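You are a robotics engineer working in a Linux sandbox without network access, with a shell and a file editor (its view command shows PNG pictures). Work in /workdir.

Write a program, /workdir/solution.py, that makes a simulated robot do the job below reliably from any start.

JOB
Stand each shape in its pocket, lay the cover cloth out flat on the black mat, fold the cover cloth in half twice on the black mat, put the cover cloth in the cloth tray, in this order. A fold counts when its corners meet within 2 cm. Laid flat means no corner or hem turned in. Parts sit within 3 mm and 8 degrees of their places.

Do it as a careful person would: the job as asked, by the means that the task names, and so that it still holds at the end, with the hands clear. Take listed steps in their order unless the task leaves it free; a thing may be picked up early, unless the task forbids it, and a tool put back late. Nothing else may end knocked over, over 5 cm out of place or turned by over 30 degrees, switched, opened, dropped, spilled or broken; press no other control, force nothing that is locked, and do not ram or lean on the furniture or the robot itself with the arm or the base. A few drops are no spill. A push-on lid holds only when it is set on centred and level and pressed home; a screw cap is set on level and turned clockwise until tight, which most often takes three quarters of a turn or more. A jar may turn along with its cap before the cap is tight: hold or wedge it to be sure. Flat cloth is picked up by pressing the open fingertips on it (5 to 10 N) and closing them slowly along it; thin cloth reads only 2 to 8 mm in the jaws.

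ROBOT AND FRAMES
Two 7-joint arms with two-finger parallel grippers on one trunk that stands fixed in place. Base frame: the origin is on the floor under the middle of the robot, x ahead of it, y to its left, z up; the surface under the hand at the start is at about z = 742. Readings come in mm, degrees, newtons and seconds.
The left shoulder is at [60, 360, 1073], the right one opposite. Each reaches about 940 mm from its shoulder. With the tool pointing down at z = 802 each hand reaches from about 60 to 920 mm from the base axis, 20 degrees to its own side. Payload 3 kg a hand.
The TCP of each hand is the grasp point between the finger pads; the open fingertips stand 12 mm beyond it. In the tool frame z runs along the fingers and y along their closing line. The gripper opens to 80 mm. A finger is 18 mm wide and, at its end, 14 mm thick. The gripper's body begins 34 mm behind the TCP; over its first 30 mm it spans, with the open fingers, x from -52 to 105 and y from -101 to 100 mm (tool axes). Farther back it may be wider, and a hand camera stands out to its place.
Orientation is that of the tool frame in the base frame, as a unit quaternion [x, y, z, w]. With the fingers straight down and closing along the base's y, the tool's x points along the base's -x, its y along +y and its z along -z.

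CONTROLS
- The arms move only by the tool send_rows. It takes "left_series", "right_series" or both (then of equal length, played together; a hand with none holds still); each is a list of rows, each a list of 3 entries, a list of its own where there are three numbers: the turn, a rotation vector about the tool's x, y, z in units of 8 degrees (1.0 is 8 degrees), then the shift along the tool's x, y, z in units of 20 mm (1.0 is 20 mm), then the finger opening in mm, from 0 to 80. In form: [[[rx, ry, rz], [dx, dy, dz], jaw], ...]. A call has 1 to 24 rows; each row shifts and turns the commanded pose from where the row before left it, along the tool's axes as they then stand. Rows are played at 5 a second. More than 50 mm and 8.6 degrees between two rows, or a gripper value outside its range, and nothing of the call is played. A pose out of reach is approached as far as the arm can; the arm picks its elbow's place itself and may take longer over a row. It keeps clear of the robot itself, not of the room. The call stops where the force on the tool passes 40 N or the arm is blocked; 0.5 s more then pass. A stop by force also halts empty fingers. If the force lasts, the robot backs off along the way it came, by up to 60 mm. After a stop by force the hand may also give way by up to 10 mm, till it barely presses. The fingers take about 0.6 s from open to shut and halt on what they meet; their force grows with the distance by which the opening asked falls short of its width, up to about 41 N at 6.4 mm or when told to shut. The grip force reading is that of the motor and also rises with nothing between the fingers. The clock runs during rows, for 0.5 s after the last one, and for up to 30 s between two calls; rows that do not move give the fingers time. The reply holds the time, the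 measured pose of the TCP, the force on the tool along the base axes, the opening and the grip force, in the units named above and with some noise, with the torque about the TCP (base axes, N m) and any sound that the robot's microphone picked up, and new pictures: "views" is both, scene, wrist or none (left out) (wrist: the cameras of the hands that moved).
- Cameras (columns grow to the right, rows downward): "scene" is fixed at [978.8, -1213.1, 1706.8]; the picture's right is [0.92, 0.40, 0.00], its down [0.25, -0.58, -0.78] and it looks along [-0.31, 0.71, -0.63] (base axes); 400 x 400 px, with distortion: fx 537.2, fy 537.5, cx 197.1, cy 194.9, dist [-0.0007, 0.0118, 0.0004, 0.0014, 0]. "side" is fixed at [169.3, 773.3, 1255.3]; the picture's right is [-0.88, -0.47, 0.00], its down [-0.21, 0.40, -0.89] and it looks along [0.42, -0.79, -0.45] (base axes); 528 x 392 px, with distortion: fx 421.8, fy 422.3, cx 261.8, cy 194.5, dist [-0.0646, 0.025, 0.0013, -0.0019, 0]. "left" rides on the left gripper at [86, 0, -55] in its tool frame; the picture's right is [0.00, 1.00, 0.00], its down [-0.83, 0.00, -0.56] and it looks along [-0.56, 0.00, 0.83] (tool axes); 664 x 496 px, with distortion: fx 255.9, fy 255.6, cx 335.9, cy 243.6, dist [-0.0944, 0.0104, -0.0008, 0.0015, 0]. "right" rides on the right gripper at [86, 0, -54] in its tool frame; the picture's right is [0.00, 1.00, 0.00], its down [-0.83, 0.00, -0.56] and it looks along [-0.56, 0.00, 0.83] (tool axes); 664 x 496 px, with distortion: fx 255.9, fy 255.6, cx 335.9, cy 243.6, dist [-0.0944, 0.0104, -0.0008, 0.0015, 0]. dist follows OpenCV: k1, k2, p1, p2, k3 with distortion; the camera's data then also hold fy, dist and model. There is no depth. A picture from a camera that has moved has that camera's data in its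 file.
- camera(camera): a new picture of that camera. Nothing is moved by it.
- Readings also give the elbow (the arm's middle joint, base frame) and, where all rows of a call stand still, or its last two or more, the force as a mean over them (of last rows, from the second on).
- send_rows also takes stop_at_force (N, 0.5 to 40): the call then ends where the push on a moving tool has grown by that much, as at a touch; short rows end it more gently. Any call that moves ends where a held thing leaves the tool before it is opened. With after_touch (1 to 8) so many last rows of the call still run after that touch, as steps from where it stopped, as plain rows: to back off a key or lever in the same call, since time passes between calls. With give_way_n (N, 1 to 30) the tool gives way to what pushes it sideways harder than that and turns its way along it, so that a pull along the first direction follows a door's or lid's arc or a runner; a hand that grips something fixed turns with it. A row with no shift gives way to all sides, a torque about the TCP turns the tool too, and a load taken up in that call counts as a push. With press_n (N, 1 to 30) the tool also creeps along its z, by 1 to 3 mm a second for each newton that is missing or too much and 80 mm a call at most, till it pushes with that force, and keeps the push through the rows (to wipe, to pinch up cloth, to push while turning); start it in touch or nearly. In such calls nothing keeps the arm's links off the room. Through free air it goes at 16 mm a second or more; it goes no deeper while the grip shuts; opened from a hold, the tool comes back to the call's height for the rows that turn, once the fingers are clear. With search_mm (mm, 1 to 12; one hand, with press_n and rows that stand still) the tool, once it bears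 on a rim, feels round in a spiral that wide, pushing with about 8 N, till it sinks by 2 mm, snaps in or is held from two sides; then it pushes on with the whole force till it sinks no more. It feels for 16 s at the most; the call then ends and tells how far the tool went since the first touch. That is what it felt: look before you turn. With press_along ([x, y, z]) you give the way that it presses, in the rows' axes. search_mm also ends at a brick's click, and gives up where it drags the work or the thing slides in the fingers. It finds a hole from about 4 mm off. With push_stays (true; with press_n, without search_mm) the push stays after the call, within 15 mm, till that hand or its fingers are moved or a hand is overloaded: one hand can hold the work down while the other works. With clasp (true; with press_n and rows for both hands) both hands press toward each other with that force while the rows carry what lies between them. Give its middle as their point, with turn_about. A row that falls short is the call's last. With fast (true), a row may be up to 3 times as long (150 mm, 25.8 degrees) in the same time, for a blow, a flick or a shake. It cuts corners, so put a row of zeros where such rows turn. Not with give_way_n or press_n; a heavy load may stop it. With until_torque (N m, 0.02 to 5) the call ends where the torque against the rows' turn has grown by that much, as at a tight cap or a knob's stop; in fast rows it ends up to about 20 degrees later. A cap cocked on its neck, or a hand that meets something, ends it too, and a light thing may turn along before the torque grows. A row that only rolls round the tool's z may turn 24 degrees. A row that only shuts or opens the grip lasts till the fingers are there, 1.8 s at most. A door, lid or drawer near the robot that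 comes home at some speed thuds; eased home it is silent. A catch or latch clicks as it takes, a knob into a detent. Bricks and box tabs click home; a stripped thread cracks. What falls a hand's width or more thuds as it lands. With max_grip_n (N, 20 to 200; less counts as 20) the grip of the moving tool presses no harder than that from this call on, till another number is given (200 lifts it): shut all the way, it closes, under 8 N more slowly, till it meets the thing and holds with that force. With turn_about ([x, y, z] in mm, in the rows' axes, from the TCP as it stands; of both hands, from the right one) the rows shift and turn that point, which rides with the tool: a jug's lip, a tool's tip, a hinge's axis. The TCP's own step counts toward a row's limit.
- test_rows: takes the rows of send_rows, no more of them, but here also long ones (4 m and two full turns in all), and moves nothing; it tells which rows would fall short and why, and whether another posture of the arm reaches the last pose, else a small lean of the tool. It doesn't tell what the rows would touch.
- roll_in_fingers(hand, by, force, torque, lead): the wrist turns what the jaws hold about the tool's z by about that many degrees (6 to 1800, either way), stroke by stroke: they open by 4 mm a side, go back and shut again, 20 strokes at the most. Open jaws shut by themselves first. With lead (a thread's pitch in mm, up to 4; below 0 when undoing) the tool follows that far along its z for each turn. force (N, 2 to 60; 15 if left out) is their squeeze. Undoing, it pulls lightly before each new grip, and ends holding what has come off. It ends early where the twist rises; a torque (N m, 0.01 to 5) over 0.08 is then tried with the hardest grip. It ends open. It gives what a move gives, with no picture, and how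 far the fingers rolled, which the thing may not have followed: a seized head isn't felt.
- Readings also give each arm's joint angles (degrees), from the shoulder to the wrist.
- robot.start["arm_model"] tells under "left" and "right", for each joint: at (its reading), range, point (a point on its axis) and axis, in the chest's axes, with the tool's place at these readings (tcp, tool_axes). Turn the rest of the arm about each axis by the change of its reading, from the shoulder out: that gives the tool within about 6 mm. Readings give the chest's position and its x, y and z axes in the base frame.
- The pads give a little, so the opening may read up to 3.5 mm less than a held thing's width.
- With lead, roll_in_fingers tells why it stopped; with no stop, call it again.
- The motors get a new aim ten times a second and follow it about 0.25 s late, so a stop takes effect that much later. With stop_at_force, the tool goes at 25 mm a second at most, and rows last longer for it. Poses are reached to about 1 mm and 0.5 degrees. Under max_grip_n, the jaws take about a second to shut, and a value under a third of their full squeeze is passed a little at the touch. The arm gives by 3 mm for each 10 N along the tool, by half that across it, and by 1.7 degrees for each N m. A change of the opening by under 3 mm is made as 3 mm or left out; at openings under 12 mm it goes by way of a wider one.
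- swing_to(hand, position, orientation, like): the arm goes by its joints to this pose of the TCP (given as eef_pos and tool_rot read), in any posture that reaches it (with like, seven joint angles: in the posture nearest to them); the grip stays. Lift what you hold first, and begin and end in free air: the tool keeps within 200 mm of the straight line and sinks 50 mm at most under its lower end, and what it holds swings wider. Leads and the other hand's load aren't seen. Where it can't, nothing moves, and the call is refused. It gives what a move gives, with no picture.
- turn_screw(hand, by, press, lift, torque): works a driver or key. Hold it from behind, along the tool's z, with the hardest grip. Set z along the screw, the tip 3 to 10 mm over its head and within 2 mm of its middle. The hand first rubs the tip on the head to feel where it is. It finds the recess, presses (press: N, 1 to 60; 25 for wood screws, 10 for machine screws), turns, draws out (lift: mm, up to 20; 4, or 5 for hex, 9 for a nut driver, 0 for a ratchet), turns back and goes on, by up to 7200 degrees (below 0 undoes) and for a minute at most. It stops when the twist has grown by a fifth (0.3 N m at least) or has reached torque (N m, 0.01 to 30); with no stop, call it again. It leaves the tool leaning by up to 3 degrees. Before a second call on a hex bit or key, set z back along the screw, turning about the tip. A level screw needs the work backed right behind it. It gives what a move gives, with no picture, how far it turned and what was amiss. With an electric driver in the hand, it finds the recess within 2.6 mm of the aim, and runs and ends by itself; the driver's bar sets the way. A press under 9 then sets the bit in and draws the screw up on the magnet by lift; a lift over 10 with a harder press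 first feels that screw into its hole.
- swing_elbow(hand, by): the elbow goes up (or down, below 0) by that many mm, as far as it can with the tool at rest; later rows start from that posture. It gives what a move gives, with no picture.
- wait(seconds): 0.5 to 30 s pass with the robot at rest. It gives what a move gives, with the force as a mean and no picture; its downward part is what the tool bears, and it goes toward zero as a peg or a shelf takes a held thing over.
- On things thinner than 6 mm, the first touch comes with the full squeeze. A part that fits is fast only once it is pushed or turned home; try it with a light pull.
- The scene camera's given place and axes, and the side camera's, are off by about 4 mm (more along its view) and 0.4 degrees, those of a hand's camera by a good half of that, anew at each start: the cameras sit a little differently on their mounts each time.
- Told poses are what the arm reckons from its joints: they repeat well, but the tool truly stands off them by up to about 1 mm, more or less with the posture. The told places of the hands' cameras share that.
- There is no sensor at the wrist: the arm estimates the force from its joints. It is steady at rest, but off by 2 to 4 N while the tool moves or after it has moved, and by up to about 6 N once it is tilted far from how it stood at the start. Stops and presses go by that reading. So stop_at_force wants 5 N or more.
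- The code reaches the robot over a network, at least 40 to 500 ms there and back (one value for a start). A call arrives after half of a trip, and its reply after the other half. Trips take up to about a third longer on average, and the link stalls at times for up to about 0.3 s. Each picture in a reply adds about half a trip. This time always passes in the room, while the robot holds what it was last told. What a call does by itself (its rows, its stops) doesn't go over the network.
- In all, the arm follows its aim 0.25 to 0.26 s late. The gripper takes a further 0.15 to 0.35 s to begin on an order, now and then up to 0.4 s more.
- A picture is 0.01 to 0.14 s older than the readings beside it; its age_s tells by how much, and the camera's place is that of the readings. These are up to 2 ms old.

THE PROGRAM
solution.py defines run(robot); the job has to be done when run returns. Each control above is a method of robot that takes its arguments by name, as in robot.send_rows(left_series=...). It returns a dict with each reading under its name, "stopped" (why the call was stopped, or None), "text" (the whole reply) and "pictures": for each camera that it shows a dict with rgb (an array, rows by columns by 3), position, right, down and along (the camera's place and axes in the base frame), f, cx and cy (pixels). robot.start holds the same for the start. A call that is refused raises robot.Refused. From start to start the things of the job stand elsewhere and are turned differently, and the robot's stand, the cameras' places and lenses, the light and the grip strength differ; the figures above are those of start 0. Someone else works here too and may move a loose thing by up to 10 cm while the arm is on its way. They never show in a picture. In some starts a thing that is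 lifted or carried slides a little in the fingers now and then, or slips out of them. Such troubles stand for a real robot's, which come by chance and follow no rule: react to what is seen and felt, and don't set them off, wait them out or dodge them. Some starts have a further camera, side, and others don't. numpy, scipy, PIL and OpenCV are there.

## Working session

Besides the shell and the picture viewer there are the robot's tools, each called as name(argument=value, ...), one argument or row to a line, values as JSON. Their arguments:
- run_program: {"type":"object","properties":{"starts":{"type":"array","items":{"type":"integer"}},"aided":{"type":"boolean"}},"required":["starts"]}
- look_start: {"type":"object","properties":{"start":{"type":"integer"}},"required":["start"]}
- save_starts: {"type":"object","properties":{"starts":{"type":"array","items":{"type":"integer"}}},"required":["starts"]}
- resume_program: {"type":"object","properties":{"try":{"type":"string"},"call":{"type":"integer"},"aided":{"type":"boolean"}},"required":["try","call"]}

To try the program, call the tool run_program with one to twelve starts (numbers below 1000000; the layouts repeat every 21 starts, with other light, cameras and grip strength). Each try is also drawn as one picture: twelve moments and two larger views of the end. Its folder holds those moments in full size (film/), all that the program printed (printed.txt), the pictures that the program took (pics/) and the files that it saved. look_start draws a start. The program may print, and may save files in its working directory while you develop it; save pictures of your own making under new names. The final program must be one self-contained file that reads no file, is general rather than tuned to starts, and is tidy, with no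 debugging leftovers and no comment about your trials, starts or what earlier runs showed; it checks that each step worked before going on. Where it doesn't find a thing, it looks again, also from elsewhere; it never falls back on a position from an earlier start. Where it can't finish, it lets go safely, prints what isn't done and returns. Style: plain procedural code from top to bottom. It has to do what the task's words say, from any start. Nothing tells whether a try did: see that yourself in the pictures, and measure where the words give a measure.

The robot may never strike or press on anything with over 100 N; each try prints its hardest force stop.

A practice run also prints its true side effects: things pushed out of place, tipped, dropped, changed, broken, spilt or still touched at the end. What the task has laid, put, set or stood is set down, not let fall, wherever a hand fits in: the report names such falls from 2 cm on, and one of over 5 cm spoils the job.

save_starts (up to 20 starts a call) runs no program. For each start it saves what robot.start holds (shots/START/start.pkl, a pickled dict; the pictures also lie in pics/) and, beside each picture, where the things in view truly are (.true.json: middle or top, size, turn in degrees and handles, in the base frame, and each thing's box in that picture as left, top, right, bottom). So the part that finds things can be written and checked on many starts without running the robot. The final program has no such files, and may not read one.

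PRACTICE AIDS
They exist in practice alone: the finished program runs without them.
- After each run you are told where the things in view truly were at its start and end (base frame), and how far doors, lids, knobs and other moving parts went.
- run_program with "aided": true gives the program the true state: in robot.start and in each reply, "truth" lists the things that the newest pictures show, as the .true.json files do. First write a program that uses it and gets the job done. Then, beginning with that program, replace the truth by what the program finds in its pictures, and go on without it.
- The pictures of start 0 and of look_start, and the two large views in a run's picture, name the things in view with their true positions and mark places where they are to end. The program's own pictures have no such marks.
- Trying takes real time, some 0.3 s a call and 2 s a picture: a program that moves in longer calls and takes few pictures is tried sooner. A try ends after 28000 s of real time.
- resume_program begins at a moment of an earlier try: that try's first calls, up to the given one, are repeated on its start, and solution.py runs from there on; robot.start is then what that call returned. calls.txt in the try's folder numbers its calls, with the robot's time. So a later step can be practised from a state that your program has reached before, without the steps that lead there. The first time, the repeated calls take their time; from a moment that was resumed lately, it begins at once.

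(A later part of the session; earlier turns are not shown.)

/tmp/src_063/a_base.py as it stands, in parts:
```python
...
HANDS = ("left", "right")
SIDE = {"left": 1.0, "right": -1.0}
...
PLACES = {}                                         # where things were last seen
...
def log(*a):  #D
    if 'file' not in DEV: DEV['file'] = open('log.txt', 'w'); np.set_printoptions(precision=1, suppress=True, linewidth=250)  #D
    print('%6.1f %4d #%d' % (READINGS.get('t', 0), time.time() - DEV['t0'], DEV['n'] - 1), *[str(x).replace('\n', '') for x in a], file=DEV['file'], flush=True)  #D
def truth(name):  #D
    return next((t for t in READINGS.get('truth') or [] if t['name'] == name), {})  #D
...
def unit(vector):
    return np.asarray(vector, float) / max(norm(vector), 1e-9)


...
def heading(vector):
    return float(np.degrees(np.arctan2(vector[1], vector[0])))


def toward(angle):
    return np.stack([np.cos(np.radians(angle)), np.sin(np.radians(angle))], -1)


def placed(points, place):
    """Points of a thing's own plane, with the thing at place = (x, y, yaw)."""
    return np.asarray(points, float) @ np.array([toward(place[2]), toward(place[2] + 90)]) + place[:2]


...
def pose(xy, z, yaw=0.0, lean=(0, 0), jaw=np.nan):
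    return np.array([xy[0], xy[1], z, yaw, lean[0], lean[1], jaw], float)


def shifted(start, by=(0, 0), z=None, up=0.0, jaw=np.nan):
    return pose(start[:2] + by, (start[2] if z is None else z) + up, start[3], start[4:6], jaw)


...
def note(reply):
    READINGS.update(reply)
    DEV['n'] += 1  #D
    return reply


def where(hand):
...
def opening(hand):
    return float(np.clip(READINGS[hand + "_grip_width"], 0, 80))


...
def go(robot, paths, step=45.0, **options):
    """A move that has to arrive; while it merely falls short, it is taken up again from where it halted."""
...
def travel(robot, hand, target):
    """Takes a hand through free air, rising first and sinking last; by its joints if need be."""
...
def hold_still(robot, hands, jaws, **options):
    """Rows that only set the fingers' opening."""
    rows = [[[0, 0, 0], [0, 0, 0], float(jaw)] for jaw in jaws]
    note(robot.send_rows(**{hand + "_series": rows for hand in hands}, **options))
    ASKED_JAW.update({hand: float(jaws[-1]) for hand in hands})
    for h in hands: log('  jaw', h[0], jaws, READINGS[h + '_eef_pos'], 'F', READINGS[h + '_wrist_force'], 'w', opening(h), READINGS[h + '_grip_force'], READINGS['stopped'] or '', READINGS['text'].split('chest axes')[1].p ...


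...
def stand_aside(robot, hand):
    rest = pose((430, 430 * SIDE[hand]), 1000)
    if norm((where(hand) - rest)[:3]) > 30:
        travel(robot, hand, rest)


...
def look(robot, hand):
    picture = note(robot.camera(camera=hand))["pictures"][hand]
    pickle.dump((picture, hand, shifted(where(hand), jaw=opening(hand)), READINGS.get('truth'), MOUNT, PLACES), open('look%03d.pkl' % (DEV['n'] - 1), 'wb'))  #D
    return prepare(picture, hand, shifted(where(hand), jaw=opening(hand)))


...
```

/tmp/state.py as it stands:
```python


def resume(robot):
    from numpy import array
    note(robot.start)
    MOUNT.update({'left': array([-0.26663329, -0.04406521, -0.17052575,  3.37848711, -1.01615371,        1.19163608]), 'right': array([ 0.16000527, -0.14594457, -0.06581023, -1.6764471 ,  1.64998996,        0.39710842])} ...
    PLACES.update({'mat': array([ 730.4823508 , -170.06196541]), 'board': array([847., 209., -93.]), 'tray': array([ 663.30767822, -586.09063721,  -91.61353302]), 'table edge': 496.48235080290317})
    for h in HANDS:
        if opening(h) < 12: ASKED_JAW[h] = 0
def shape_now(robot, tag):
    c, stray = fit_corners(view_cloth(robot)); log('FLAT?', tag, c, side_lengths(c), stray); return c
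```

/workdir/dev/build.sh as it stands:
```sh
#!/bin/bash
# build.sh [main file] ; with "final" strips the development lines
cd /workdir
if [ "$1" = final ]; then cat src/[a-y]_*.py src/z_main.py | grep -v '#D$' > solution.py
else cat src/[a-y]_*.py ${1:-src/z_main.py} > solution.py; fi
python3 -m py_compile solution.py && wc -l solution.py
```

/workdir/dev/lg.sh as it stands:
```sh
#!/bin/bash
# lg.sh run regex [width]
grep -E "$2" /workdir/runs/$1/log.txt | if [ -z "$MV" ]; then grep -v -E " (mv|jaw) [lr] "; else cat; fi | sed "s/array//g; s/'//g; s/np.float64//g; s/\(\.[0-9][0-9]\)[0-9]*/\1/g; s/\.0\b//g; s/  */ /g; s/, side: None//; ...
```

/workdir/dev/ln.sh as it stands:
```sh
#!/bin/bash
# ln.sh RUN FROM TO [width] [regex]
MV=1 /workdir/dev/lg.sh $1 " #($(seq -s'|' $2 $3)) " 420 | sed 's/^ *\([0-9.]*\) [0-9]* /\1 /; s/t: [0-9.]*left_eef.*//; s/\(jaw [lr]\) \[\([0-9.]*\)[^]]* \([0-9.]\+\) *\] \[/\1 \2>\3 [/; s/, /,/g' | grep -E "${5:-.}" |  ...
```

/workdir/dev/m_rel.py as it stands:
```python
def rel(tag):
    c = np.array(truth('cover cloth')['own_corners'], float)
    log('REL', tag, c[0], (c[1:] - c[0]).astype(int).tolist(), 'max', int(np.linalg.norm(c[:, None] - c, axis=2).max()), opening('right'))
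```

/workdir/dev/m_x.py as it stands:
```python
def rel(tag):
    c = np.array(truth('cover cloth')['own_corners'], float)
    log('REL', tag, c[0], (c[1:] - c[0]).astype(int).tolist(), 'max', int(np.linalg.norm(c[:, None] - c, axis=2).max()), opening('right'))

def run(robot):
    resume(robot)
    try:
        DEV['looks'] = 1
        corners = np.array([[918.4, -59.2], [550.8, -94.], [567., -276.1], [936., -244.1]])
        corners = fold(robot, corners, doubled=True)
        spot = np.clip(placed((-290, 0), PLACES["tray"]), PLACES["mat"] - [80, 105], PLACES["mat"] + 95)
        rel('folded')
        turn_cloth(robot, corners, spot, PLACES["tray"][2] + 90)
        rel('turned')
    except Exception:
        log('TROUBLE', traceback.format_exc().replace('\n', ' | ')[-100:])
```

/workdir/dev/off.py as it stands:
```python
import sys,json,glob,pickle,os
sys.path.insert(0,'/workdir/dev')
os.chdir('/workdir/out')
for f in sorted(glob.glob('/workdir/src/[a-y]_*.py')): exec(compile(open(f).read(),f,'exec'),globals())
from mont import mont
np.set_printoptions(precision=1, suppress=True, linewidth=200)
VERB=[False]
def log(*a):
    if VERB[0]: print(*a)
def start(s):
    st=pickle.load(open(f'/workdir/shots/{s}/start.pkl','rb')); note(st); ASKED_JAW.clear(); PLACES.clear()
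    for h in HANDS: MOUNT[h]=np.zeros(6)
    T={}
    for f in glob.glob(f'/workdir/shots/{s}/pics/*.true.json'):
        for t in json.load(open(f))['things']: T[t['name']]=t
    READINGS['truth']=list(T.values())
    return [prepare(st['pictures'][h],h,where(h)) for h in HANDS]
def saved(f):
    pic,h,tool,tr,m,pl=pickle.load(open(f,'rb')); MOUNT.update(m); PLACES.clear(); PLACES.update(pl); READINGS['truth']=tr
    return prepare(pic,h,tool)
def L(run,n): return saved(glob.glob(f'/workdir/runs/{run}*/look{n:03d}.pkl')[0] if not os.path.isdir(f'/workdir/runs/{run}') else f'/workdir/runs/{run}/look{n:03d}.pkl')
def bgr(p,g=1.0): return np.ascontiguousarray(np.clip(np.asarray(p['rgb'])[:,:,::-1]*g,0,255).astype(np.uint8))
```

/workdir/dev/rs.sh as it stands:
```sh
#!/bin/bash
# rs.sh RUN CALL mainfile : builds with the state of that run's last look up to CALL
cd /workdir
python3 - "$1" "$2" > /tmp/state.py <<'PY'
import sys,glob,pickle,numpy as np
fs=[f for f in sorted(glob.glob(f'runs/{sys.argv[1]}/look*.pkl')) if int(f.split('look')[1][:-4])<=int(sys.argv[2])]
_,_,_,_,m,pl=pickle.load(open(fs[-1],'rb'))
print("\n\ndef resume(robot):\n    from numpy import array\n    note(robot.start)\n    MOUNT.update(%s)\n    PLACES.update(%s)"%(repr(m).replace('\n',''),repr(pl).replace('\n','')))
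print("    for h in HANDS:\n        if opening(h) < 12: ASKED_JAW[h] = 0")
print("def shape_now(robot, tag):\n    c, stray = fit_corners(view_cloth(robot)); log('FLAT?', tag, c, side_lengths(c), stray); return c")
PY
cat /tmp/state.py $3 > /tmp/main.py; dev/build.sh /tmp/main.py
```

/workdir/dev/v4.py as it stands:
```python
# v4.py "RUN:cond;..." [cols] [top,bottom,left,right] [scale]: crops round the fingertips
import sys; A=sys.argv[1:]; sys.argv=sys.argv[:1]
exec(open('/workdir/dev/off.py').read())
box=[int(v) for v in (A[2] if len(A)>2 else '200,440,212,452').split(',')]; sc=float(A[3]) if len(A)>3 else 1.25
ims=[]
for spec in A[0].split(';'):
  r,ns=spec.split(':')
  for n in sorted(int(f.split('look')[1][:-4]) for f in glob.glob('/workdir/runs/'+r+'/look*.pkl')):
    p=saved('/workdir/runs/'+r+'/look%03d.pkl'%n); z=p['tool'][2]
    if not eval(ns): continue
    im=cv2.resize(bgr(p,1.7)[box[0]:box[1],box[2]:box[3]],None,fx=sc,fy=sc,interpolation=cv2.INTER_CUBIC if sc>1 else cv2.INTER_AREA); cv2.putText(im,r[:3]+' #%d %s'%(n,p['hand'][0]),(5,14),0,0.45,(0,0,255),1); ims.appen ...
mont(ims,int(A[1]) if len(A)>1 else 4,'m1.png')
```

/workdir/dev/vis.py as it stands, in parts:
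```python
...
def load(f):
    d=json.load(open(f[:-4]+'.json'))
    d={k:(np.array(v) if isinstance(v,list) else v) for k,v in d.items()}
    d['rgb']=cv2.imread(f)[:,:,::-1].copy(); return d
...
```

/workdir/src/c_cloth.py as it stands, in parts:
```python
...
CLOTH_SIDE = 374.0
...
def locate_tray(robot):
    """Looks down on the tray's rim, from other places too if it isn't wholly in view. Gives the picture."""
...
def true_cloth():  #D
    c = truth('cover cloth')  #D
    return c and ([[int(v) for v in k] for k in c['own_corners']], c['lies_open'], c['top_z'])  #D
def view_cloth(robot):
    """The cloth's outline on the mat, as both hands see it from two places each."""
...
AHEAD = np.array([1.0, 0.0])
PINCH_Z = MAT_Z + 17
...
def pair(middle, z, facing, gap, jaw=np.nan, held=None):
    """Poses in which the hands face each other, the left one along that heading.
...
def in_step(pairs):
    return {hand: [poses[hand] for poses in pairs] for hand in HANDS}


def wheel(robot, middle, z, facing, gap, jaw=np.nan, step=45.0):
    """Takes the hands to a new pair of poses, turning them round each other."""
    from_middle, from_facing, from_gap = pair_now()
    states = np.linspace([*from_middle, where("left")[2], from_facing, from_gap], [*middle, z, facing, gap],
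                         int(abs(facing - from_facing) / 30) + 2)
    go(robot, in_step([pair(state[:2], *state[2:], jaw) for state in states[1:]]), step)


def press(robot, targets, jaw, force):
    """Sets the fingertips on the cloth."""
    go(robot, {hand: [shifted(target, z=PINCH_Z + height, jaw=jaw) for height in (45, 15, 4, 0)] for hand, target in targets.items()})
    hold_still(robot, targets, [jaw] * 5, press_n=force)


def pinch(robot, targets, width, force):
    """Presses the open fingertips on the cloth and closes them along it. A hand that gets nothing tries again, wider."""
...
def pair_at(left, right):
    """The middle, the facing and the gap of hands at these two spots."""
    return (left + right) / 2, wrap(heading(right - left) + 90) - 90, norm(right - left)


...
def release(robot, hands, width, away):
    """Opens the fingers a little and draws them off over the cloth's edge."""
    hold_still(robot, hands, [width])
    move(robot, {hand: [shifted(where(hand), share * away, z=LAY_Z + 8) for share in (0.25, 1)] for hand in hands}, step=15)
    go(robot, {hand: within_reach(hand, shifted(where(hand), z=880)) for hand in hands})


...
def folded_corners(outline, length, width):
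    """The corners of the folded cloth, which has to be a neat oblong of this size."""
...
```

resume_program(
  try="062_start6",
  call=174,
  aided=true,
)

```text
start 6: the program ran to its end; ended at 376 s after 37 calls; force stops 0; side effects: none; picture: runs/066_start6/film.png
truly, at the start (base frame, mm): shape board middle [847.0, 209.0, 750.0], turned -93.0 degrees; square prism middle [613.0, 306.0, 762.0], turned 176.0 degrees; thick cylinder middle [735.0, 199.0, 758.0], turned -94.0 degrees; hexagonal prism middle [609.0, 79.0, 761.0], turned 25.0 degrees; triangular prism middle [693.0, 298.0, 760.0], turned -45.0 degrees; thin cylinder middle [689.0, 94.0, 765.0], turned 101.0 degrees; flat slab middle [635.0, 138.0, 758.0], turned 57.0 degrees; diamond prism middle [662.0, 195.0, 760.0], turned -112.0 degrees; oval prism middle [708.0, 391.0, 759.0], turned -6.0 degrees; cover cloth middle [770.0, -223.0, 764.0], its own corners [[659.0, -143.0, 749.0], [703.0, -300.0, 743.0], [764.0, -249.0, 793.0], [856.0, -133.0, 745.0]], 27% lying open; black mat top [730.0, -170.0, 742.0], turned -90.0 degrees; cloth tray top [661.0, -587.0, 744.0], turned -92.0 degrees; cloth tray middle [661.0, -587.0, 757.0], turned -92.0 degrees
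truly, at the end (base frame, mm): shape board middle [847.0, 209.0, 750.0], turned -93.0 degrees; square prism middle [613.0, 306.0, 762.0], turned 176.0 degrees; thick cylinder middle [735.0, 199.0, 758.0], turned -94.0 degrees; hexagonal prism middle [609.0, 79.0, 761.0], turned 25.0 degrees; triangular prism middle [693.0, 298.0, 760.0], turned -45.0 degrees; thin cylinder middle [689.0, 94.0, 765.0], turned 101.0 degrees; flat slab middle [635.0, 138.0, 758.0], turned 57.0 degrees; diamond prism middle [662.0, 195.0, 760.0], turned -112.0 degrees; oval prism middle [708.0, 391.0, 759.0], turned -6.0 degrees; cover cloth middle [674.0, -276.0, 745.0], its own corners [[757.0, -186.0, 743.0], [768.0, -193.0, 749.0], [759.0, -180.0, 745.0], [751.0, -181.0, 743.0]], 26% lying open; black mat top [730.0, -170.0, 742.0], turned -90.0 degrees; cloth tray top [661.0, -587.0, 744.0], turned -92.0 degrees; cloth tray middle [661.0, -587.0, 757.0], turned -92.0 degrees
```

```bash
cd /workdir; dev/lg.sh 066_start6 . 170 | head -40; dev/ln.sh 066_start6 5 13 130 "mv|jaw"; rm -f out/m1.png; python3 dev/v4.py "066_start6:z<1005" 3 "100,420,130,534" 1.1
```

```text
 324.8 103 #5 PINCHED [3.2, 2.8] ([[888, -68, 744], [600, -83, 746], [581, -91, 743], [886, -69, 743]], 0.42, 777)
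 326.3 116 #7 TRIAL [3.2, 2.8] ([[849, -68, 744], [629, -81, 747], [611, -90, 743], [847, -70, 743]], 0.33, 846)
 332.7 155 #9 HANG ([[470, -81, 785], [460, -72, 801], [463, -86, 783], [469, -88, 783]], 0.05, 972)
 338.6 199 #12 TRIAL laid ([[603, -73, 743], [613, -62, 749], [599, -70, 745], [599, -77, 743]], 0.22, 788)
 353.4 237 #25 VIEW ([[603, -73, 743], [612, -63, 749], [598, -70, 745], [599, -78, 743]], 0.26, 764)
 353.4 237 #25 FLAT? 187 [[ 786.7 -77.9] [ 598.7 -61.7] [ 586.1 -259.1] [ 767.2 -259.1]] [188.7 197.8 181.1 182.2] 11.59
 353.4 237 #25 REL folded [603. -73. 743.] [[9, 10, 6], [-5, 3, 2], [-4, -5, 0]] max 20 80
 375.5 286 #37 VIEW ([[757, -186, 743], [768, -193, 749], [759, -180, 745], [751, -181, 743]], 0.26, 763)
 375.5 287 #37 FLAT? 187 [[ 767.5 -179.1] [ 570.4 -184.3] [ 584.3 -365.6] [ 767.5 -368. ]] [197.2 181.9 183.2 189. ] 11.61
 375.5 287 #37 REL turned [ 757. -186. 743.] [[11, -7, 6], [2, 6, 2], [-6, 5, 0]] max 21 80
324.8 #5 jaw l [0] [731.3,-92.5,758.4] F [0.8,-1.1,3.9] w 3.2 35.6 
324.8 #5 jaw r [0] [745.4,-246.8,756.8] F [-2,1.3,3.9] w 2.8 33.3 
326.3 #6 mv l [731,-90,830,-85,1,-16,0] err [-0.5 -2.1 -3.1 -0.1 -0. 0.3] F [0.5,-4.8,-1.4] w 3.2 36.3 q [14,67,31,60,-19,50,-48] 
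326.3 #6 mv r [746,-250,830,95,-1,6,0] err [-0.5 1. -2.1 0.2 -0.2 -0. ] F [-0.4,7.8,1.7] w 2.8 33.6 q [15,43,-8,92,16,46,-97] 
331.1 #8 mv l [461,-90,955,-90,0,-16,0] err [-0.8 -0.7 -0.4 0.2 0.4 -0.3] F [1.4,-8.8,-1.8] w 3.2 35.2 q [-3,20,50,124,-7,31,-40] 
331.1 #8 mv r [461,-250,955,90,0,6,0] err [ 0. 0.5 -0.9 0.1 0.3 0.3] F [0.7,10.5,1.1] w 2.8 33.5 q [22,-13,-8,152,7,38,-82] 
338.6 #12 mv l [740,-90,768,-90,5,-16,0] err [-0.5 -1.7 1.6 -0.2 -0.2 -0.1] F [0.6,-6.1,1.6] w 3.2 35.9 q [16,73,28,56,-20,44,-54]
338.6 #12 mv r [740,-250,768,90,0,6,0] err [-1. -0.3 0.9 -0.1 -0.2 -0.2] F [0,4.9,1.2] w 2.8 34 q [16,49,-9,92,19,40,-94] 
```

View /workdir/out/m1.png

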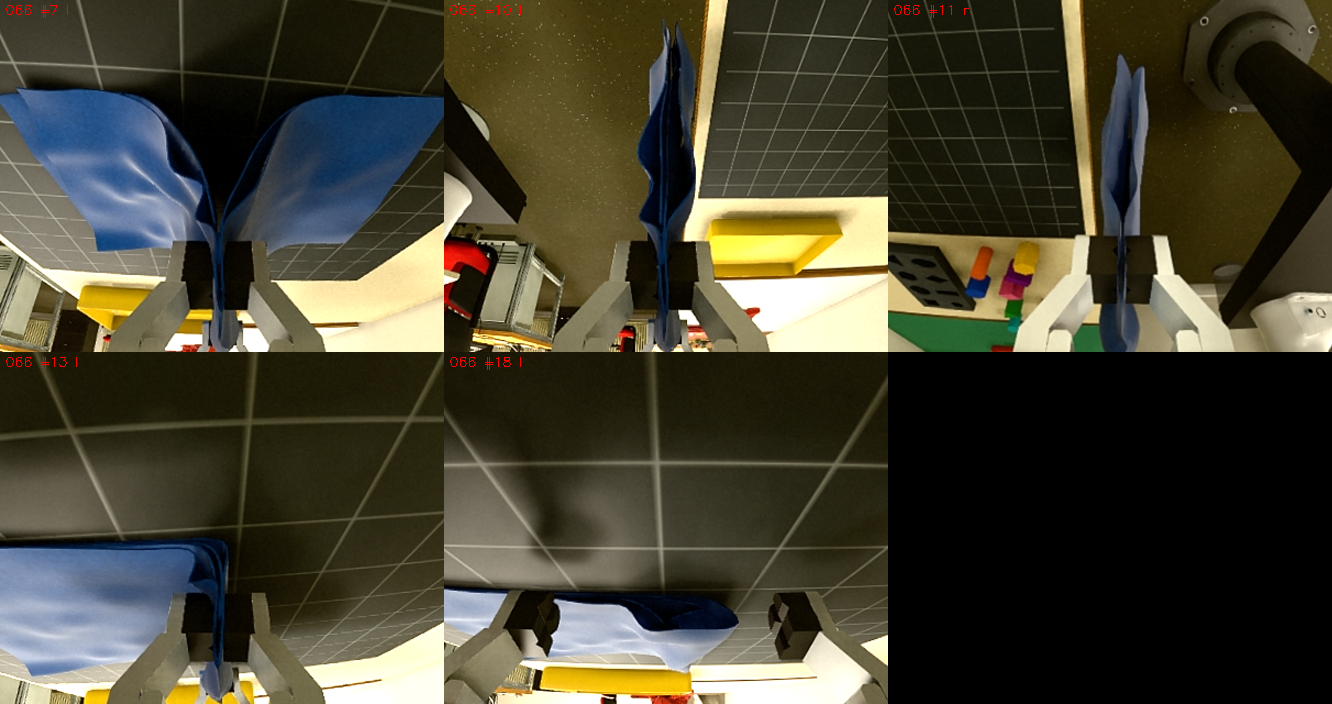

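```bash
cd /workdir && python3 - <<'E'
import json,glob
for s in range(21):
    T={}
    for f in glob.glob(f'shots/{s}/**/*.true.json',recursive=True):
        d=json.load(open(f)); d=d if isinstance(d,list) else d.get('things',d)
        for t in d: T.setdefault(t['name'],{}).update(t)
    m,t=T['black mat'],T.get('cloth tray',{})
    c=t.get('top') or t.get('centre')
    print(s,[int(v) for v in m['top'][:2]],c and [int(c[0]-m['top'][0]),int(c[1]-m['top'][1])],t.get('yaw'),end=' | ')
E
grep -c "" runs/066_start6/calls.txt; tail -2 runs/066_start6/calls.txt
cat dev/m_rel.py - > dev/m_x.py <<'E'
def run(robot):
    resume(robot)
    try:
        corners = np.array([[767.5, -179.1], [570.4, -184.3], [584.3, -365.6], [767.5, -368.]])
        free, closed = corners[0], corners[2]
        way = unit(closed - free)
        rel('start')
        spot = free + 34 * way
        grip = pose(spot, PINCH_Z - 3, heading(-way))
        stand_aside(robot, 'left')
        travel(robot, 'right', shifted(grip, z=810, jaw=80)); look(robot, 'right')
        press(robot, {'right': grip}, 80, 5)
        for jaws in ([76, 72, 68, 64, 60], [56, 52, 48, 48], [44, 40, 36, 36]):
            hold_still(robot, ['right'], jaws, press_n=5); look(robot, 'right'); rel('jog')
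        hold_still(robot, ['right'], [50, 65, 80]); rel('open')
        go(robot, {'right': shifted(grip, z=810, jaw=80)}); look(robot, 'right'); rel('up')
        grip = pose(closed - 24 * way, PINCH_Z - 3, heading(-way))
        travel(robot, 'right', shifted(grip, z=810, jaw=66))
        pinch(robot, {'right': grip}, 66, 6); look(robot, 'right'); rel('pinched')
        tray = PLACES['tray']
        for p in [shifted(grip, z=790), pose(placed((-140, -20), tray), 795, 100), pose(placed((-60, 20), tray), 795, 100), pose(placed((10, -10), tray), 790, 60), pose(placed((76, -76), tray), 765, 45)]:
            go(robot, {'right': p}, step=15); look(robot, 'right'); rel('path')
        hold_still(robot, ['right'], [20, 40])
        go(robot, {'right': shifted(where('right'), z=850)})
        locate_tray(robot); rel('end')
    except Exception:
        log('TROUBLE', traceback.format_exc().replace('\n', ' | ')[-100:])
E
dev/rs.sh 066_start6 37 dev/m_x.py
```

```text
0 [630, -170] [1, -401] -85.0 | 1 [680, -170] [-39, -426] -108.0 | 2 [680, -170] [-5, -409] -98.0 | 3 [580, -70] [-70, -403] -79.0 | 4 [630, -70] [-51, -422] -82.0 | 5 [630, -70] [-58, -422] -102.0 | 6 [730, -170] [-69, -417] -92.0 | 7 [630, -220] [47, -387] -100.0 | 8 [630, -120] [35, -424] -110.0 | 9 [680, -70] [28, -388] -81.0 | 10 [580, -70] [-21, -407] -71.0 | 11 [580, -20] [-1, -395] -96.0 | 12 [630, -70] [-73, -394] -91.0 | 13 [580, -220] [0, -417] -91.0 | 14 [630, -120] [-32, -392] -91.0 | 15 [680, -170] [-93, -366] -89.0 | 16 [480, -70] [75, -397] -99.0 | 17 [630, -70] [49, -391] -95.0 | 18 [580, -120] [38, -406] -100.0 | 19 [680, -70] [-50, -396] -104.0 | 20 [630, -70] [15, -419] -102.0 | 211
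210 375.6 s camera
211 375.9 s camera
1675 solution.py
```

resume_program(
  try="066_start6",
  call=211,
  aided=true,
)

```text
start 6: the program ran to its end; ended at 428 s after 34 calls; force stops 0; side effects: none; picture: runs/067_start6/film.png
truly, at the start (base frame, mm): shape board middle [847.0, 209.0, 750.0], turned -93.0 degrees; square prism middle [613.0, 306.0, 762.0], turned 176.0 degrees; thick cylinder middle [735.0, 199.0, 758.0], turned -94.0 degrees; hexagonal prism middle [609.0, 79.0, 761.0], turned 25.0 degrees; triangular prism middle [693.0, 298.0, 760.0], turned -45.0 degrees; thin cylinder middle [689.0, 94.0, 765.0], turned 101.0 degrees; flat slab middle [635.0, 138.0, 758.0], turned 57.0 degrees; diamond prism middle [662.0, 195.0, 760.0], turned -112.0 degrees; oval prism middle [708.0, 391.0, 759.0], turned -6.0 degrees; cover cloth middle [770.0, -223.0, 764.0], its own corners [[659.0, -143.0, 749.0], [703.0, -300.0, 743.0], [764.0, -249.0, 793.0], [856.0, -133.0, 745.0]], 27% lying open; black mat top [730.0, -170.0, 742.0], turned -90.0 degrees; cloth tray top [661.0, -587.0, 744.0], turned -92.0 degrees; cloth tray middle [661.0, -587.0, 757.0], turned -92.0 degrees
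truly, at the end (base frame, mm): shape board middle [847.0, 209.0, 750.0], turned -93.0 degrees; square prism middle [613.0, 306.0, 762.0], turned 176.0 degrees; thick cylinder middle [735.0, 199.0, 758.0], turned -94.0 degrees; hexagonal prism middle [609.0, 79.0, 761.0], turned 25.0 degrees; triangular prism middle [693.0, 298.0, 760.0], turned -45.0 degrees; thin cylinder middle [689.0, 94.0, 765.0], turned 101.0 degrees; flat slab middle [635.0, 138.0, 758.0], turned 57.0 degrees; diamond prism middle [662.0, 195.0, 760.0], turned -112.0 degrees; oval prism middle [708.0, 391.0, 759.0], turned -6.0 degrees; cover cloth middle [644.0, -579.0, 750.0], its own corners [[712.0, -470.0, 747.0], [711.0, -477.0, 753.0], [708.0, -469.0, 748.0], [707.0, -470.0, 747.0]], 23% lying open; black mat top [730.0, -170.0, 742.0], turned -90.0 degrees; cloth tray top [661.0, -587.0, 744.0], turned -92.0 degrees; cloth tray middle [661.0, -587.0, 757.0], turned -92.0 degrees; worn brown gear middle [635.0, 720.0, 751.0], turned -90.0 degrees
```

```bash
cd /workdir; dev/lg.sh 067_start6 . 170 | head -40; rm -f out/m1.png; python3 dev/v4.py "067_start6:z<1005" 4 "40,420,100,564" 0.7
```

```text
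 375.9 211 #0 REL start [ 757. -186. 743.] [[11, -7, 6], [2, 6, 2], [-6, 5, 0]] max 21 80
 387.6 238 #7 REL jog [ 757. -189. 749.] [[5, 0, 2], [1, 7, 5], [-8, 3, 5]] max 13 58.8
 390 249 #9 REL jog [ 756. -192. 754.] [[3, 2, 7], [3, 9, 4], [-13, 5, 3]] max 16 47.2
 392.1 258 #11 REL jog [ 753. -193. 756.] [[10, -1, 7], [10, 4, 4], [-9, 0, 5]] max 19 34.4
 394 265 #12 REL open [ 758. -186. 743.] [[10, -3, 5], [2, 8, 0], [-6, 6, 0]] max 19 80
 395 269 #14 REL up [ 759. -186. 743.] [[9, -2, 7], [2, 7, 0], [-6, 5, 0]] max 17 80
 407.2 299 #19 PINCHED [3.2] ([[751, -190, 743], [755, -193, 751], [754, -184, 744], [745, -186, 743]], 0.22, 773)
 407.2 301 #20 REL pinched [ 751. -190. 743.] [[4, -3, 8], [3, 6, 1], [-6, 4, 0]] max 14 3.2
 408.6 310 #22 REL path [ 747. -192. 743.] [[5, -3, 8], [3, 6, 1], [-5, 4, 0]] max 14 3.2
 411.2 323 #24 REL path [ 657. -236. 743.] [[5, 1, 7], [-2, 6, 1], [-7, 0, 0]] max 13 3.2
 413.3 335 #26 REL path [ 622. -324. 743.] [[3, 1, 8], [-5, 4, 1], [-7, -3, 0]] max 13 3.2
 415.4 348 #28 REL path [ 662. -390. 743.] [[-1, -2, 2], [-8, 3, 1], [-7, -1, 0]] max 8 3.2
 417.6 365 #30 REL path [ 712. -470. 746.] [[-1, -7, 6], [-5, 1, 1], [-5, 0, 0]] max 10 3.2
 428 397 #34 TRAY [ 663.4 -586.4] [249.9 250.7] -91.58 [661, -587, 744] -92
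 428 397 #34 REL end [ 712. -470. 747.] [[-1, -7, 6], [-4, 1, 1], [-5, 0, 0]] max 10 80
```

View /workdir/out/m1.png

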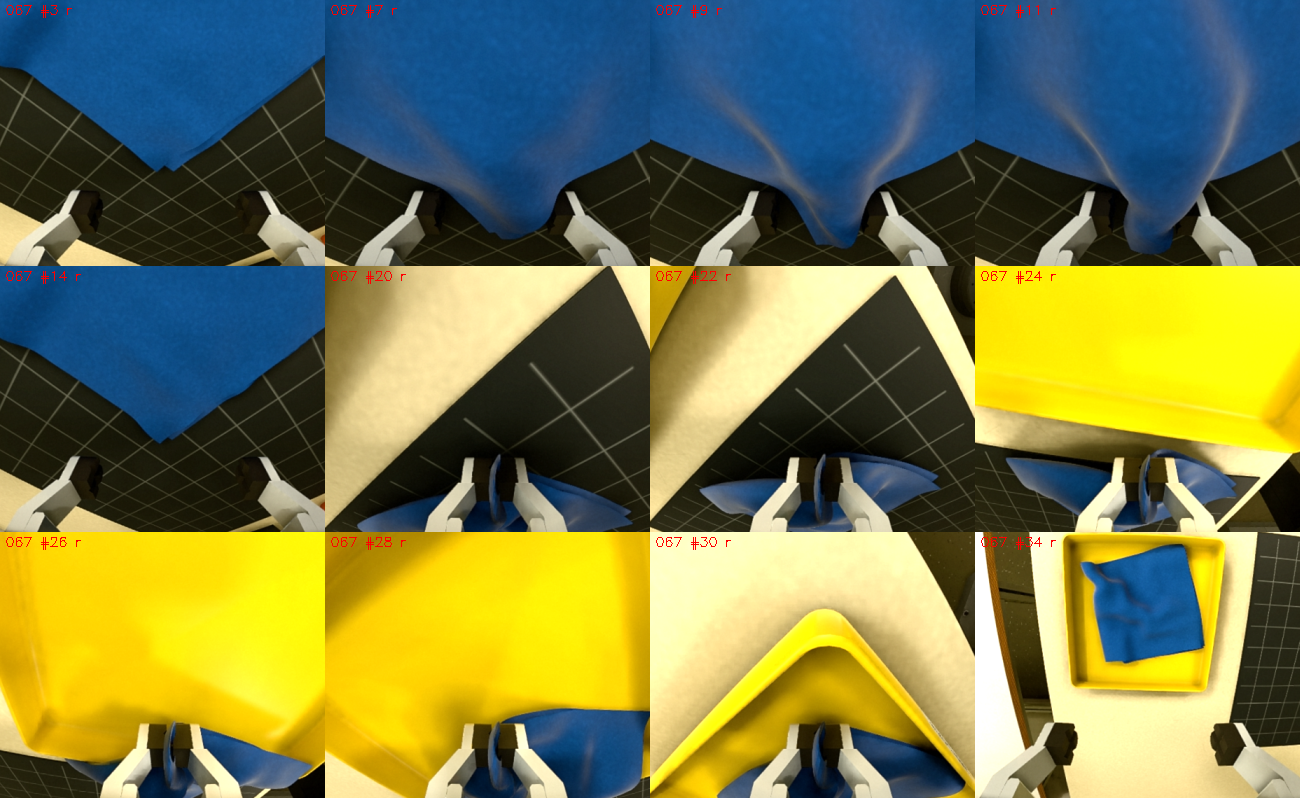

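```bash
cd /workdir && cat dev/m_rel.py - > dev/m_x.py <<'E'
def gather(robot, hands, force, to=12):
    for _ in range(4):
        widest = max(map(opening, hands))
        if widest > to + 6:
            hold_still(robot, hands, np.linspace(widest, to, round((widest - to) / 4.5) + 2), press_n=force)
    log('GATHERED', true_cloth())

def run(robot):
    resume(robot)
    try:
        corners = np.array([[918.4, -59.2], [550.8, -94.], [567., -276.1], [936., -244.1]])
        far_left, near_left, near_right, far_right = corners
        slack = 7 * unit(near_left - far_left)
        left, right = (far_left + near_left) / 2 + slack, (far_right + near_right) / 2 + slack
        across = unit(right - left)
        middle, facing, gap = pair_at(left + 18 * across, right - 12 * across)
        W = 70
        wheel(robot, middle, 880, facing, gap, W)
        targets = pair(middle, PINCH_Z - 3, facing, gap, W)
        go(robot, {h: shifted(t, z=775) for h, t in targets.items()})
        pinch(robot, {'right': targets['right']}, W, 8)
        look(robot, 'left'); log('TRIAL', true_cloth())
        press(robot, {'left': targets['left']}, W, 6)
        look(robot, 'left')
        gather(robot, ['left'], 6, 45)
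        look(robot, 'left')
        gather(robot, ['left'], 6)
        hold_still(robot, ['left'], [0], press_n=3, max_grip_n=30)
        held = {hand: where(hand) for hand in HANDS}
        edge, y = PLACES["table edge"], middle[1]
        go(robot, pair(middle, 830, facing, gap, held=held), step=22); look(robot, 'left'); log('TRIAL', [opening(h) for h in HANDS], true_cloth())  #D
        go(robot, in_step([pair(middle, 955, facing, gap, held=held), pair(np.array([edge - 35, y]), 955, -90, gap, held=held)]), step=22)
        note(robot.wait(seconds=1.0))
        log('HANG', true_cloth()); look(robot, 'left')
        path = [(edge - 35, 900), (edge - 35, 810), (edge + 10, 785), (edge + 60, 772), (edge + 130, 770), (PLACES["mat"][0] + 10, 768)]
        go(robot, in_step([pair(np.array([x, y]), z, -90, gap, held=held) for x, z in path]), step=20)
        look(robot, 'left'); rel('laid')
        release(robot, HANDS, 32, (16 + W / 2) * AHEAD)
        folded_corners(view_cloth(robot), CLOTH_SIDE / 2, CLOTH_SIDE / 2); rel('folded')
    except Exception:
        log('TROUBLE', traceback.format_exc().replace('\n', ' | ')[-100:])
E
dev/rs.sh 062_start6 12 dev/m_x.py
```

```text
1689 solution.py
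```

resume_program(
  try="062_start6",
  call=174,
  aided=true,
)

```text
start 6: the program ran to its end; ended at 358 s after 30 calls; force stops 0; side effects: none; picture: runs/068_start6/film.png
truly, at the start (base frame, mm): shape board middle [847.0, 209.0, 750.0], turned -93.0 degrees; square prism middle [613.0, 306.0, 762.0], turned 176.0 degrees; thick cylinder middle [735.0, 199.0, 758.0], turned -94.0 degrees; hexagonal prism middle [609.0, 79.0, 761.0], turned 25.0 degrees; triangular prism middle [693.0, 298.0, 760.0], turned -45.0 degrees; thin cylinder middle [689.0, 94.0, 765.0], turned 101.0 degrees; flat slab middle [635.0, 138.0, 758.0], turned 57.0 degrees; diamond prism middle [662.0, 195.0, 760.0], turned -112.0 degrees; oval prism middle [708.0, 391.0, 759.0], turned -6.0 degrees; cover cloth middle [770.0, -223.0, 764.0], its own corners [[659.0, -143.0, 749.0], [703.0, -300.0, 743.0], [764.0, -249.0, 793.0], [856.0, -133.0, 745.0]], 27% lying open; black mat top [730.0, -170.0, 742.0], turned -90.0 degrees; cloth tray top [661.0, -587.0, 744.0], turned -92.0 degrees; cloth tray middle [661.0, -587.0, 757.0], turned -92.0 degrees
truly, at the end (base frame, mm): shape board middle [847.0, 209.0, 750.0], turned -93.0 degrees; square prism middle [613.0, 306.0, 762.0], turned 176.0 degrees; thick cylinder middle [735.0, 199.0, 758.0], turned -94.0 degrees; hexagonal prism middle [609.0, 79.0, 761.0], turned 25.0 degrees; triangular prism middle [693.0, 298.0, 760.0], turned -45.0 degrees; thin cylinder middle [689.0, 94.0, 765.0], turned 101.0 degrees; flat slab middle [635.0, 138.0, 758.0], turned 57.0 degrees; diamond prism middle [662.0, 195.0, 760.0], turned -112.0 degrees; oval prism middle [708.0, 391.0, 759.0], turned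 -6.0 degrees; cover cloth middle [675.0, -170.0, 745.0], its own corners [[588.0, -78.0, 743.0], [609.0, -70.0, 749.0], [591.0, -81.0, 746.0], [572.0, -91.0, 744.0]], 27% lying open; black mat top [730.0, -170.0, 742.0], turned -90.0 degrees; cloth tray top [661.0, -587.0, 744.0], turned -92.0 degrees; cloth tray middle [661.0, -587.0, 757.0], turned -92.0 degrees
```

```bash
cd /workdir; dev/lg.sh 068_start6 . 170 | head -40; rm -f out/m1.png; python3 dev/v4.py "068_start6:z<1005" 3 "100,420,130,534" 1.0
```

```text
 322.4 57 #6 PINCHED [2.4] ([[922, -88, 744], [557, -118, 747], [554, -121, 743], [919, -88, 743]], 0.47, 766)
 322.4 60 #7 TRIAL ([[922, -88, 744], [557, -118, 747], [554, -121, 743], [919, -88, 743]], 0.47, 766)
 328.5 103 #11 GATHERED ([[910, -78, 744], [568, -108, 746], [565, -111, 743], [908, -79, 743]], 0.45, 770)
 332.3 129 #13 GATHERED ([[892, -65, 744], [585, -96, 746], [573, -102, 743], [900, -72, 743]], 0.43, 774)
 335.3 149 #16 TRIAL [2.8, 2.4] ([[866, -70, 744], [625, -86, 747], [611, -92, 743], [874, -78, 743]], 0.35, 843)
 341.7 185 #18 HANG ([[466, -83, 770], [461, -74, 803], [464, -89, 782], [467, -105, 752]], 0.05, 970)
 347.4 230 #21 REL laid [588. -78. 743.] [[21, 8, 5], [3, -3, 3], [-16, -13, 1]] max 42 2.4
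 357.5 257 #30 VIEW ([[588, -78, 743], [609, -70, 749], [591, -81, 746], [572, -91, 744]], 0.27, 769)
 357.5 257 #30 FLAT? 187 [[ 770.9 -80.8] [ 570.3 -68.4] [ 578.7 -267.3] [ 763.7 -266.2]] [200.9 199. 185. 185.5] 24.28
 357.5 257 #30 TROUBLE ed_corners | raise Trouble("the fold is not neat") | <run_path>.Trouble: the fold is not neat | 
```

View /workdir/out/m1.png

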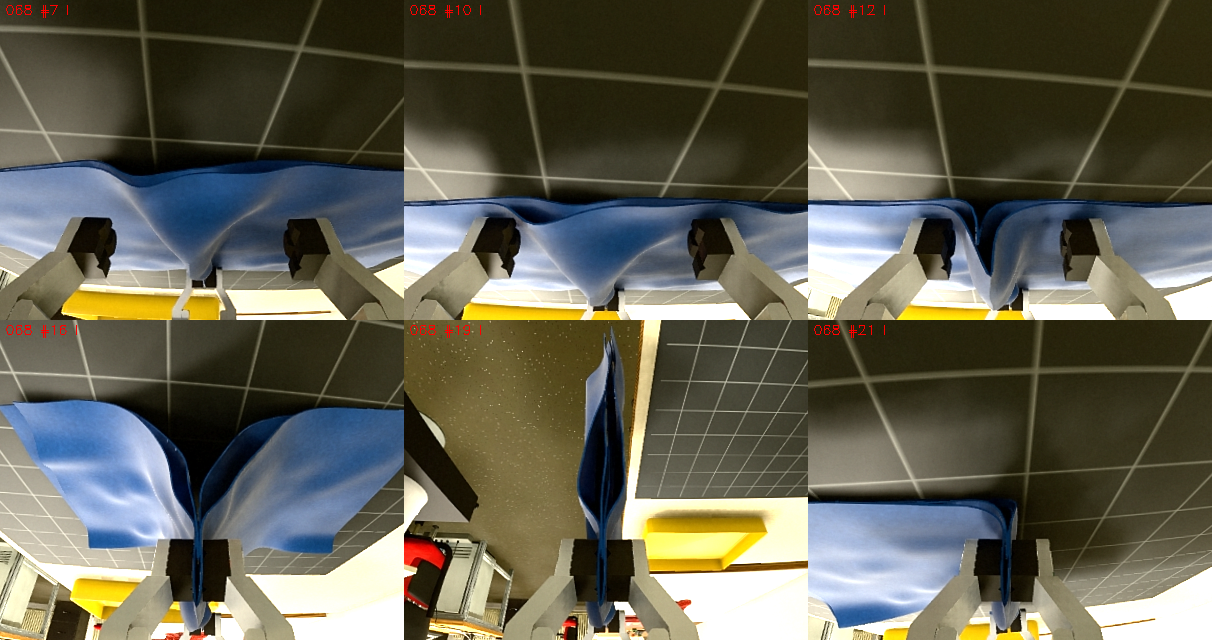

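```bash
cd /workdir; ls -la out/m1.png; dev/ln.sh 068_start6 6 15 150 "mv|jaw"; echo; dev/ln.sh 063_start6 3 8 110 "jaw l"; dev/ln.sh 064_start6 3 5 110 "jaw l";  dev/ln.sh 066_start6 3 5 110 "jaw l"
```

```text
-rw-r--r-- 1 agent agent 1070133 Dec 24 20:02 out/m1.png
322.4 #6 jaw r [0] [744.5,-247.8,757] F [-0.7,-0.7,3.8] w 2.4 36.6 
324 #8 mv l [729,-95,759,-85,1,-16,70] err [ 0.1 0.2 0.4 -0.2 -0.1 0.1] F [0.1,-1.7,-1.9] w 70.2 0 q [16,75,30,53,-20,48,-49] 
325.6 #9 jaw l 70>70 [730.5,-96.9,757.5] F [0.5,0.8,7] w 70.2 0.3 
328.5 #11 jaw l 70.2>45. [730.2,-97.2,757.5] F [-0.9,-0.6,8.4] w 43.6 0.6 
332.3 #13 jaw l 43.6>12. [730.3,-97.6,757.8] F [-2.1,-0.9,7.6] w 12 5.5 
333.7 #14 jaw l [0] [729.4,-97.4,757.7] F [-1.5,-1.4,4.1] w 2.8 30.5 
335.3 #15 mv l [729,-95,830,-85,1,-16,0] err [ 0. 1.4 -3.6 0.1 -0.2 0.2] F [0.3,1.1,-1.1] w 2.8 29.9 q [14,67,31,59,-19,50,-48] 
335.3 #15 mv r [743,-249,830,95,-1,6,0] err [-0.5 0.6 -0.3 -0.1 0.2 0. ] F [0,-0.3,0.5] w 2.4 36.6 q [16,43,-9,92,18,46,-98] 


313.8 #3 jaw l 76>76 [738.4,-92.8,757.9] F [-2.4,2.2,8] w 76 0.3 
317 #4 jaw l 76.>36. [737.9,-94.3,758] F [-1.3,1.6,7.9] w 34.4 0.5 
319.9 #7 jaw l 34.8>12. [738.5,-94.9,758] F [-0.9,0.6,11.5] w 13.2 10.7 
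321.8 #8 jaw l [0] [737.8,-92.8,758.1] F [0.8,-2.4,3.8] w 11.6 31.6 

314.3 #3 jaw l [np.int64(76),np.int64(76),np.int64(76),np.int64(76),np.int64(76)] [737.3,-92.7,757.9] F [-0.6,
318.9 #4 jaw l 76.>12. [737.2,-94.8,757.8] F [-2,-0.9,7.1] w 10.4 2.3 
320.4 #5 jaw l [0] [736.5,-93.1,758] F [1,-2.7,5.1] w 3 35.5 

313.8 #3 jaw l [np.int64(76),np.int64(76),np.int64(76),np.int64(76),np.int64(76)] [732.6,-93.3,757.6] F [-1.3,
323.1 #4 jaw l 75.8>12. [732.1,-94,757.6] F [1.3,0.1,8.2] w 11.2 0.4 
324.8 #5 jaw l [0] [731.3,-92.5,758.4] F [0.8,-1.1,3.9] w 3.2 35.6 
```

```bash
cd /workdir && cat dev/m_rel.py - > dev/m_x.py <<'E'
def run(robot):
    resume(robot)
    try:
        corners = np.array([[918.4, -59.2], [550.8, -94.], [567., -276.1], [936., -244.1]])
        far_left, near_left, near_right, far_right = corners
        along = unit(far_left + far_right - near_left - near_right); a = heading(along)
        BITE = 17
        starts, ends = {}, {}
        for hand, near, far in (('left', near_left, far_left), ('right', near_right, far_right)):
            y0, y1 = a - 45 * SIDE[hand], a - 135 * SIDE[hand]
            starts[hand] = pose(near + BITE * toward(y0), PINCH_Z - 3, y0, 16 * toward(y0))
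            ends[hand] = far + BITE * toward(y1)
        go(robot, {h: shifted(s, z=860, jaw=60) for h, s in starts.items()})
        pinch(robot, starts, 60, 6)
        look(robot, 'left'); look(robot, 'right')
        # a shorter stand-in for the far end, which this layout does not let the left hand reach
        go(robot, {h: [shifted(s, z=775), shifted(s, -150 * along, z=775)] for h, s in starts.items()}, step=15)
        log('TRIAL', true_cloth())
        paths = {h: [] for h in HANDS}
        for s in np.linspace(0, 1, 9)[1:]:
            for h in HANDS:
                spot = starts[h][:2] * (1 - s) + ends[h] * s - 150 * along
                yaw = a - SIDE[h] * (45 + 45 * min(1, 2 * s))
                paths[h].append(pose(spot, 768 + 120 * np.sin(np.pi * s) ** 0.8 if s < 1 else 768, yaw, 16 * toward(yaw)))
        for k in (0, 4, 6):
            go(robot, {h: p[k:k + (4 if k == 0 else 2)] for h, p in paths.items()}, step=20)
            look(robot, 'left'); log('TRIAL', true_cloth())
        look(robot, 'right'); rel('held')
        hold_still(robot, HANDS, [20, 40, 60]); rel('open')
        go(robot, {h: shifted(where(h), z=810) for h in HANDS}); look(robot, 'left'); look(robot, 'right'); rel('up')
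    except Exception:
        log('TROUBLE', traceback.format_exc().replace('\n', ' | ')[-100:])
E
ls runs/057_start0/look3[3-5]*; dev/lg.sh 057_start0 " #(33[0-9]|34[0-9]|35[0-2]) " 200 | head -12
```

```text
runs/057_start0/look330.pkl
runs/057_start0/look331.pkl
runs/057_start0/look347.pkl
runs/057_start0/look348.pkl
runs/057_start0/look350.pkl
runs/057_start0/look351.pkl
 536.3 942 #331 VIEW ([[432, -8, 743], [801, -11, 743], [805, -386, 743], [429, -374, 744]], 0.99, 750)
 536.3 942 #331 FLAT? draw [374.7 367.8 377.3 368.7] 15.40 [1.3 0.9]
 536.3 942 #331 FLAT? [[ 806.9 -10.4] [ 432.2 -8.9] [ 430.8 -376.7] [ 808. -379.1]] [374.7 367.8 377.3 368.7] 15.40 989
 547 969 #336 PINCHED [2.1, 2.1] ([[451, -4, 743], [787, -13, 743], [787, -388, 743], [450, -380, 743]], 0.91, 767)
 557 1006 #341 HANG ([[359, -7, 771], [359, -17, 777], [369, -385, 771], [365, -381, 770]], 0.09, 958)
 571.5 1053 #351 VIEW ([[443, -6, 749], [445, -11, 748], [445, -385, 743], [442, -381, 744]], 0.5, 753)
 571.5 1054 #351 FLAT? 374 [[ 627.2 -8.6] [ 437.4 -4.3] [ 438.9 -380.9] [ 625.4 -381.1]] [189.9 376.7 186.5 372.6] 5.63
```

```bash
cd /workdir && cp dev/m_x.py dev/m_conv.py; cat dev/m_rel.py - > dev/m_x.py <<'E'
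def run(robot):
    resume(robot)
    try:
        corners = np.array([[770.9, -80.8], [570.3, -68.4], [578.7, -267.3], [763.7, -266.2]])
        stand_aside(robot, 'left')
        for bite, lift, pull in ((22, 40, 0), (18, 90, 40)):
            c = np.array(truth('cover cloth')['own_corners'], float)[:, :2]
            free = (c.max(0) + c.min(0)) / 2
            way = unit(corners[3] - corners[1])
            rel('start')
            grip = pose(free + bite * way, PINCH_Z - 3, heading(-way))
            travel(robot, 'right', shifted(grip, z=810, jaw=80)); look(robot, 'right')
            pinch(robot, {'right': grip}, 80, 6); look(robot, 'right'); rel('pinched')
            go(robot, {'right': shifted(grip, (lift / 8 - pull / 2) * way, up=lift)}, step=15); look(robot, 'right'); rel('lifted')
            go(robot, {'right': shifted(grip, -pull * way, up=8)}, step=15); rel('down')
            hold_still(robot, ['right'], [30, 55, 80]); rel('open')
            go(robot, {'right': shifted(where('right'), z=810)}); look(robot, 'right'); rel('up')
    except Exception:
        log('TROUBLE', traceback.format_exc().replace('\n', ' | ')[-100:])
E
dev/rs.sh 068_start6 30 dev/m_x.py
```

```text
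1667 solution.py
```

resume_program(
  try="068_start6",
  call=204,
  aided=true,
)

```text
start 6: the program ran to its end; ended at 407 s after 27 calls; force stops 0; side effects: none; picture: runs/069_start6/film.png
truly, at the start (base frame, mm): shape board middle [847.0, 209.0, 750.0], turned -93.0 degrees; square prism middle [613.0, 306.0, 762.0], turned 176.0 degrees; thick cylinder middle [735.0, 199.0, 758.0], turned -94.0 degrees; hexagonal prism middle [609.0, 79.0, 761.0], turned 25.0 degrees; triangular prism middle [693.0, 298.0, 760.0], turned -45.0 degrees; thin cylinder middle [689.0, 94.0, 765.0], turned 101.0 degrees; flat slab middle [635.0, 138.0, 758.0], turned 57.0 degrees; diamond prism middle [662.0, 195.0, 760.0], turned -112.0 degrees; oval prism middle [708.0, 391.0, 759.0], turned -6.0 degrees; cover cloth middle [770.0, -223.0, 764.0], its own corners [[659.0, -143.0, 749.0], [703.0, -300.0, 743.0], [764.0, -249.0, 793.0], [856.0, -133.0, 745.0]], 27% lying open; black mat top [730.0, -170.0, 742.0], turned -90.0 degrees; cloth tray top [661.0, -587.0, 744.0], turned -92.0 degrees; cloth tray middle [661.0, -587.0, 757.0], turned -92.0 degrees
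truly, at the end (base frame, mm): shape board middle [847.0, 209.0, 750.0], turned -93.0 degrees; square prism middle [613.0, 306.0, 762.0], turned 176.0 degrees; thick cylinder middle [735.0, 199.0, 758.0], turned -94.0 degrees; hexagonal prism middle [609.0, 79.0, 761.0], turned 25.0 degrees; triangular prism middle [693.0, 298.0, 760.0], turned -45.0 degrees; thin cylinder middle [689.0, 94.0, 765.0], turned 101.0 degrees; flat slab middle [635.0, 138.0, 758.0], turned 57.0 degrees; diamond prism middle [662.0, 195.0, 760.0], turned -112.0 degrees; oval prism middle [708.0, 391.0, 759.0], turned -6.0 degrees; cover cloth middle [638.0, -127.0, 756.0], its own corners [[573.0, -36.0, 755.0], [584.0, -38.0, 752.0], [568.0, -37.0, 761.0], [568.0, -49.0, 743.0]], 17% lying open; black mat top [730.0, -170.0, 742.0], turned -90.0 degrees; cloth tray top [661.0, -587.0, 744.0], turned -92.0 degrees; worn brown gear middle [635.0, 720.0, 751.0], turned -90.0 degrees
```

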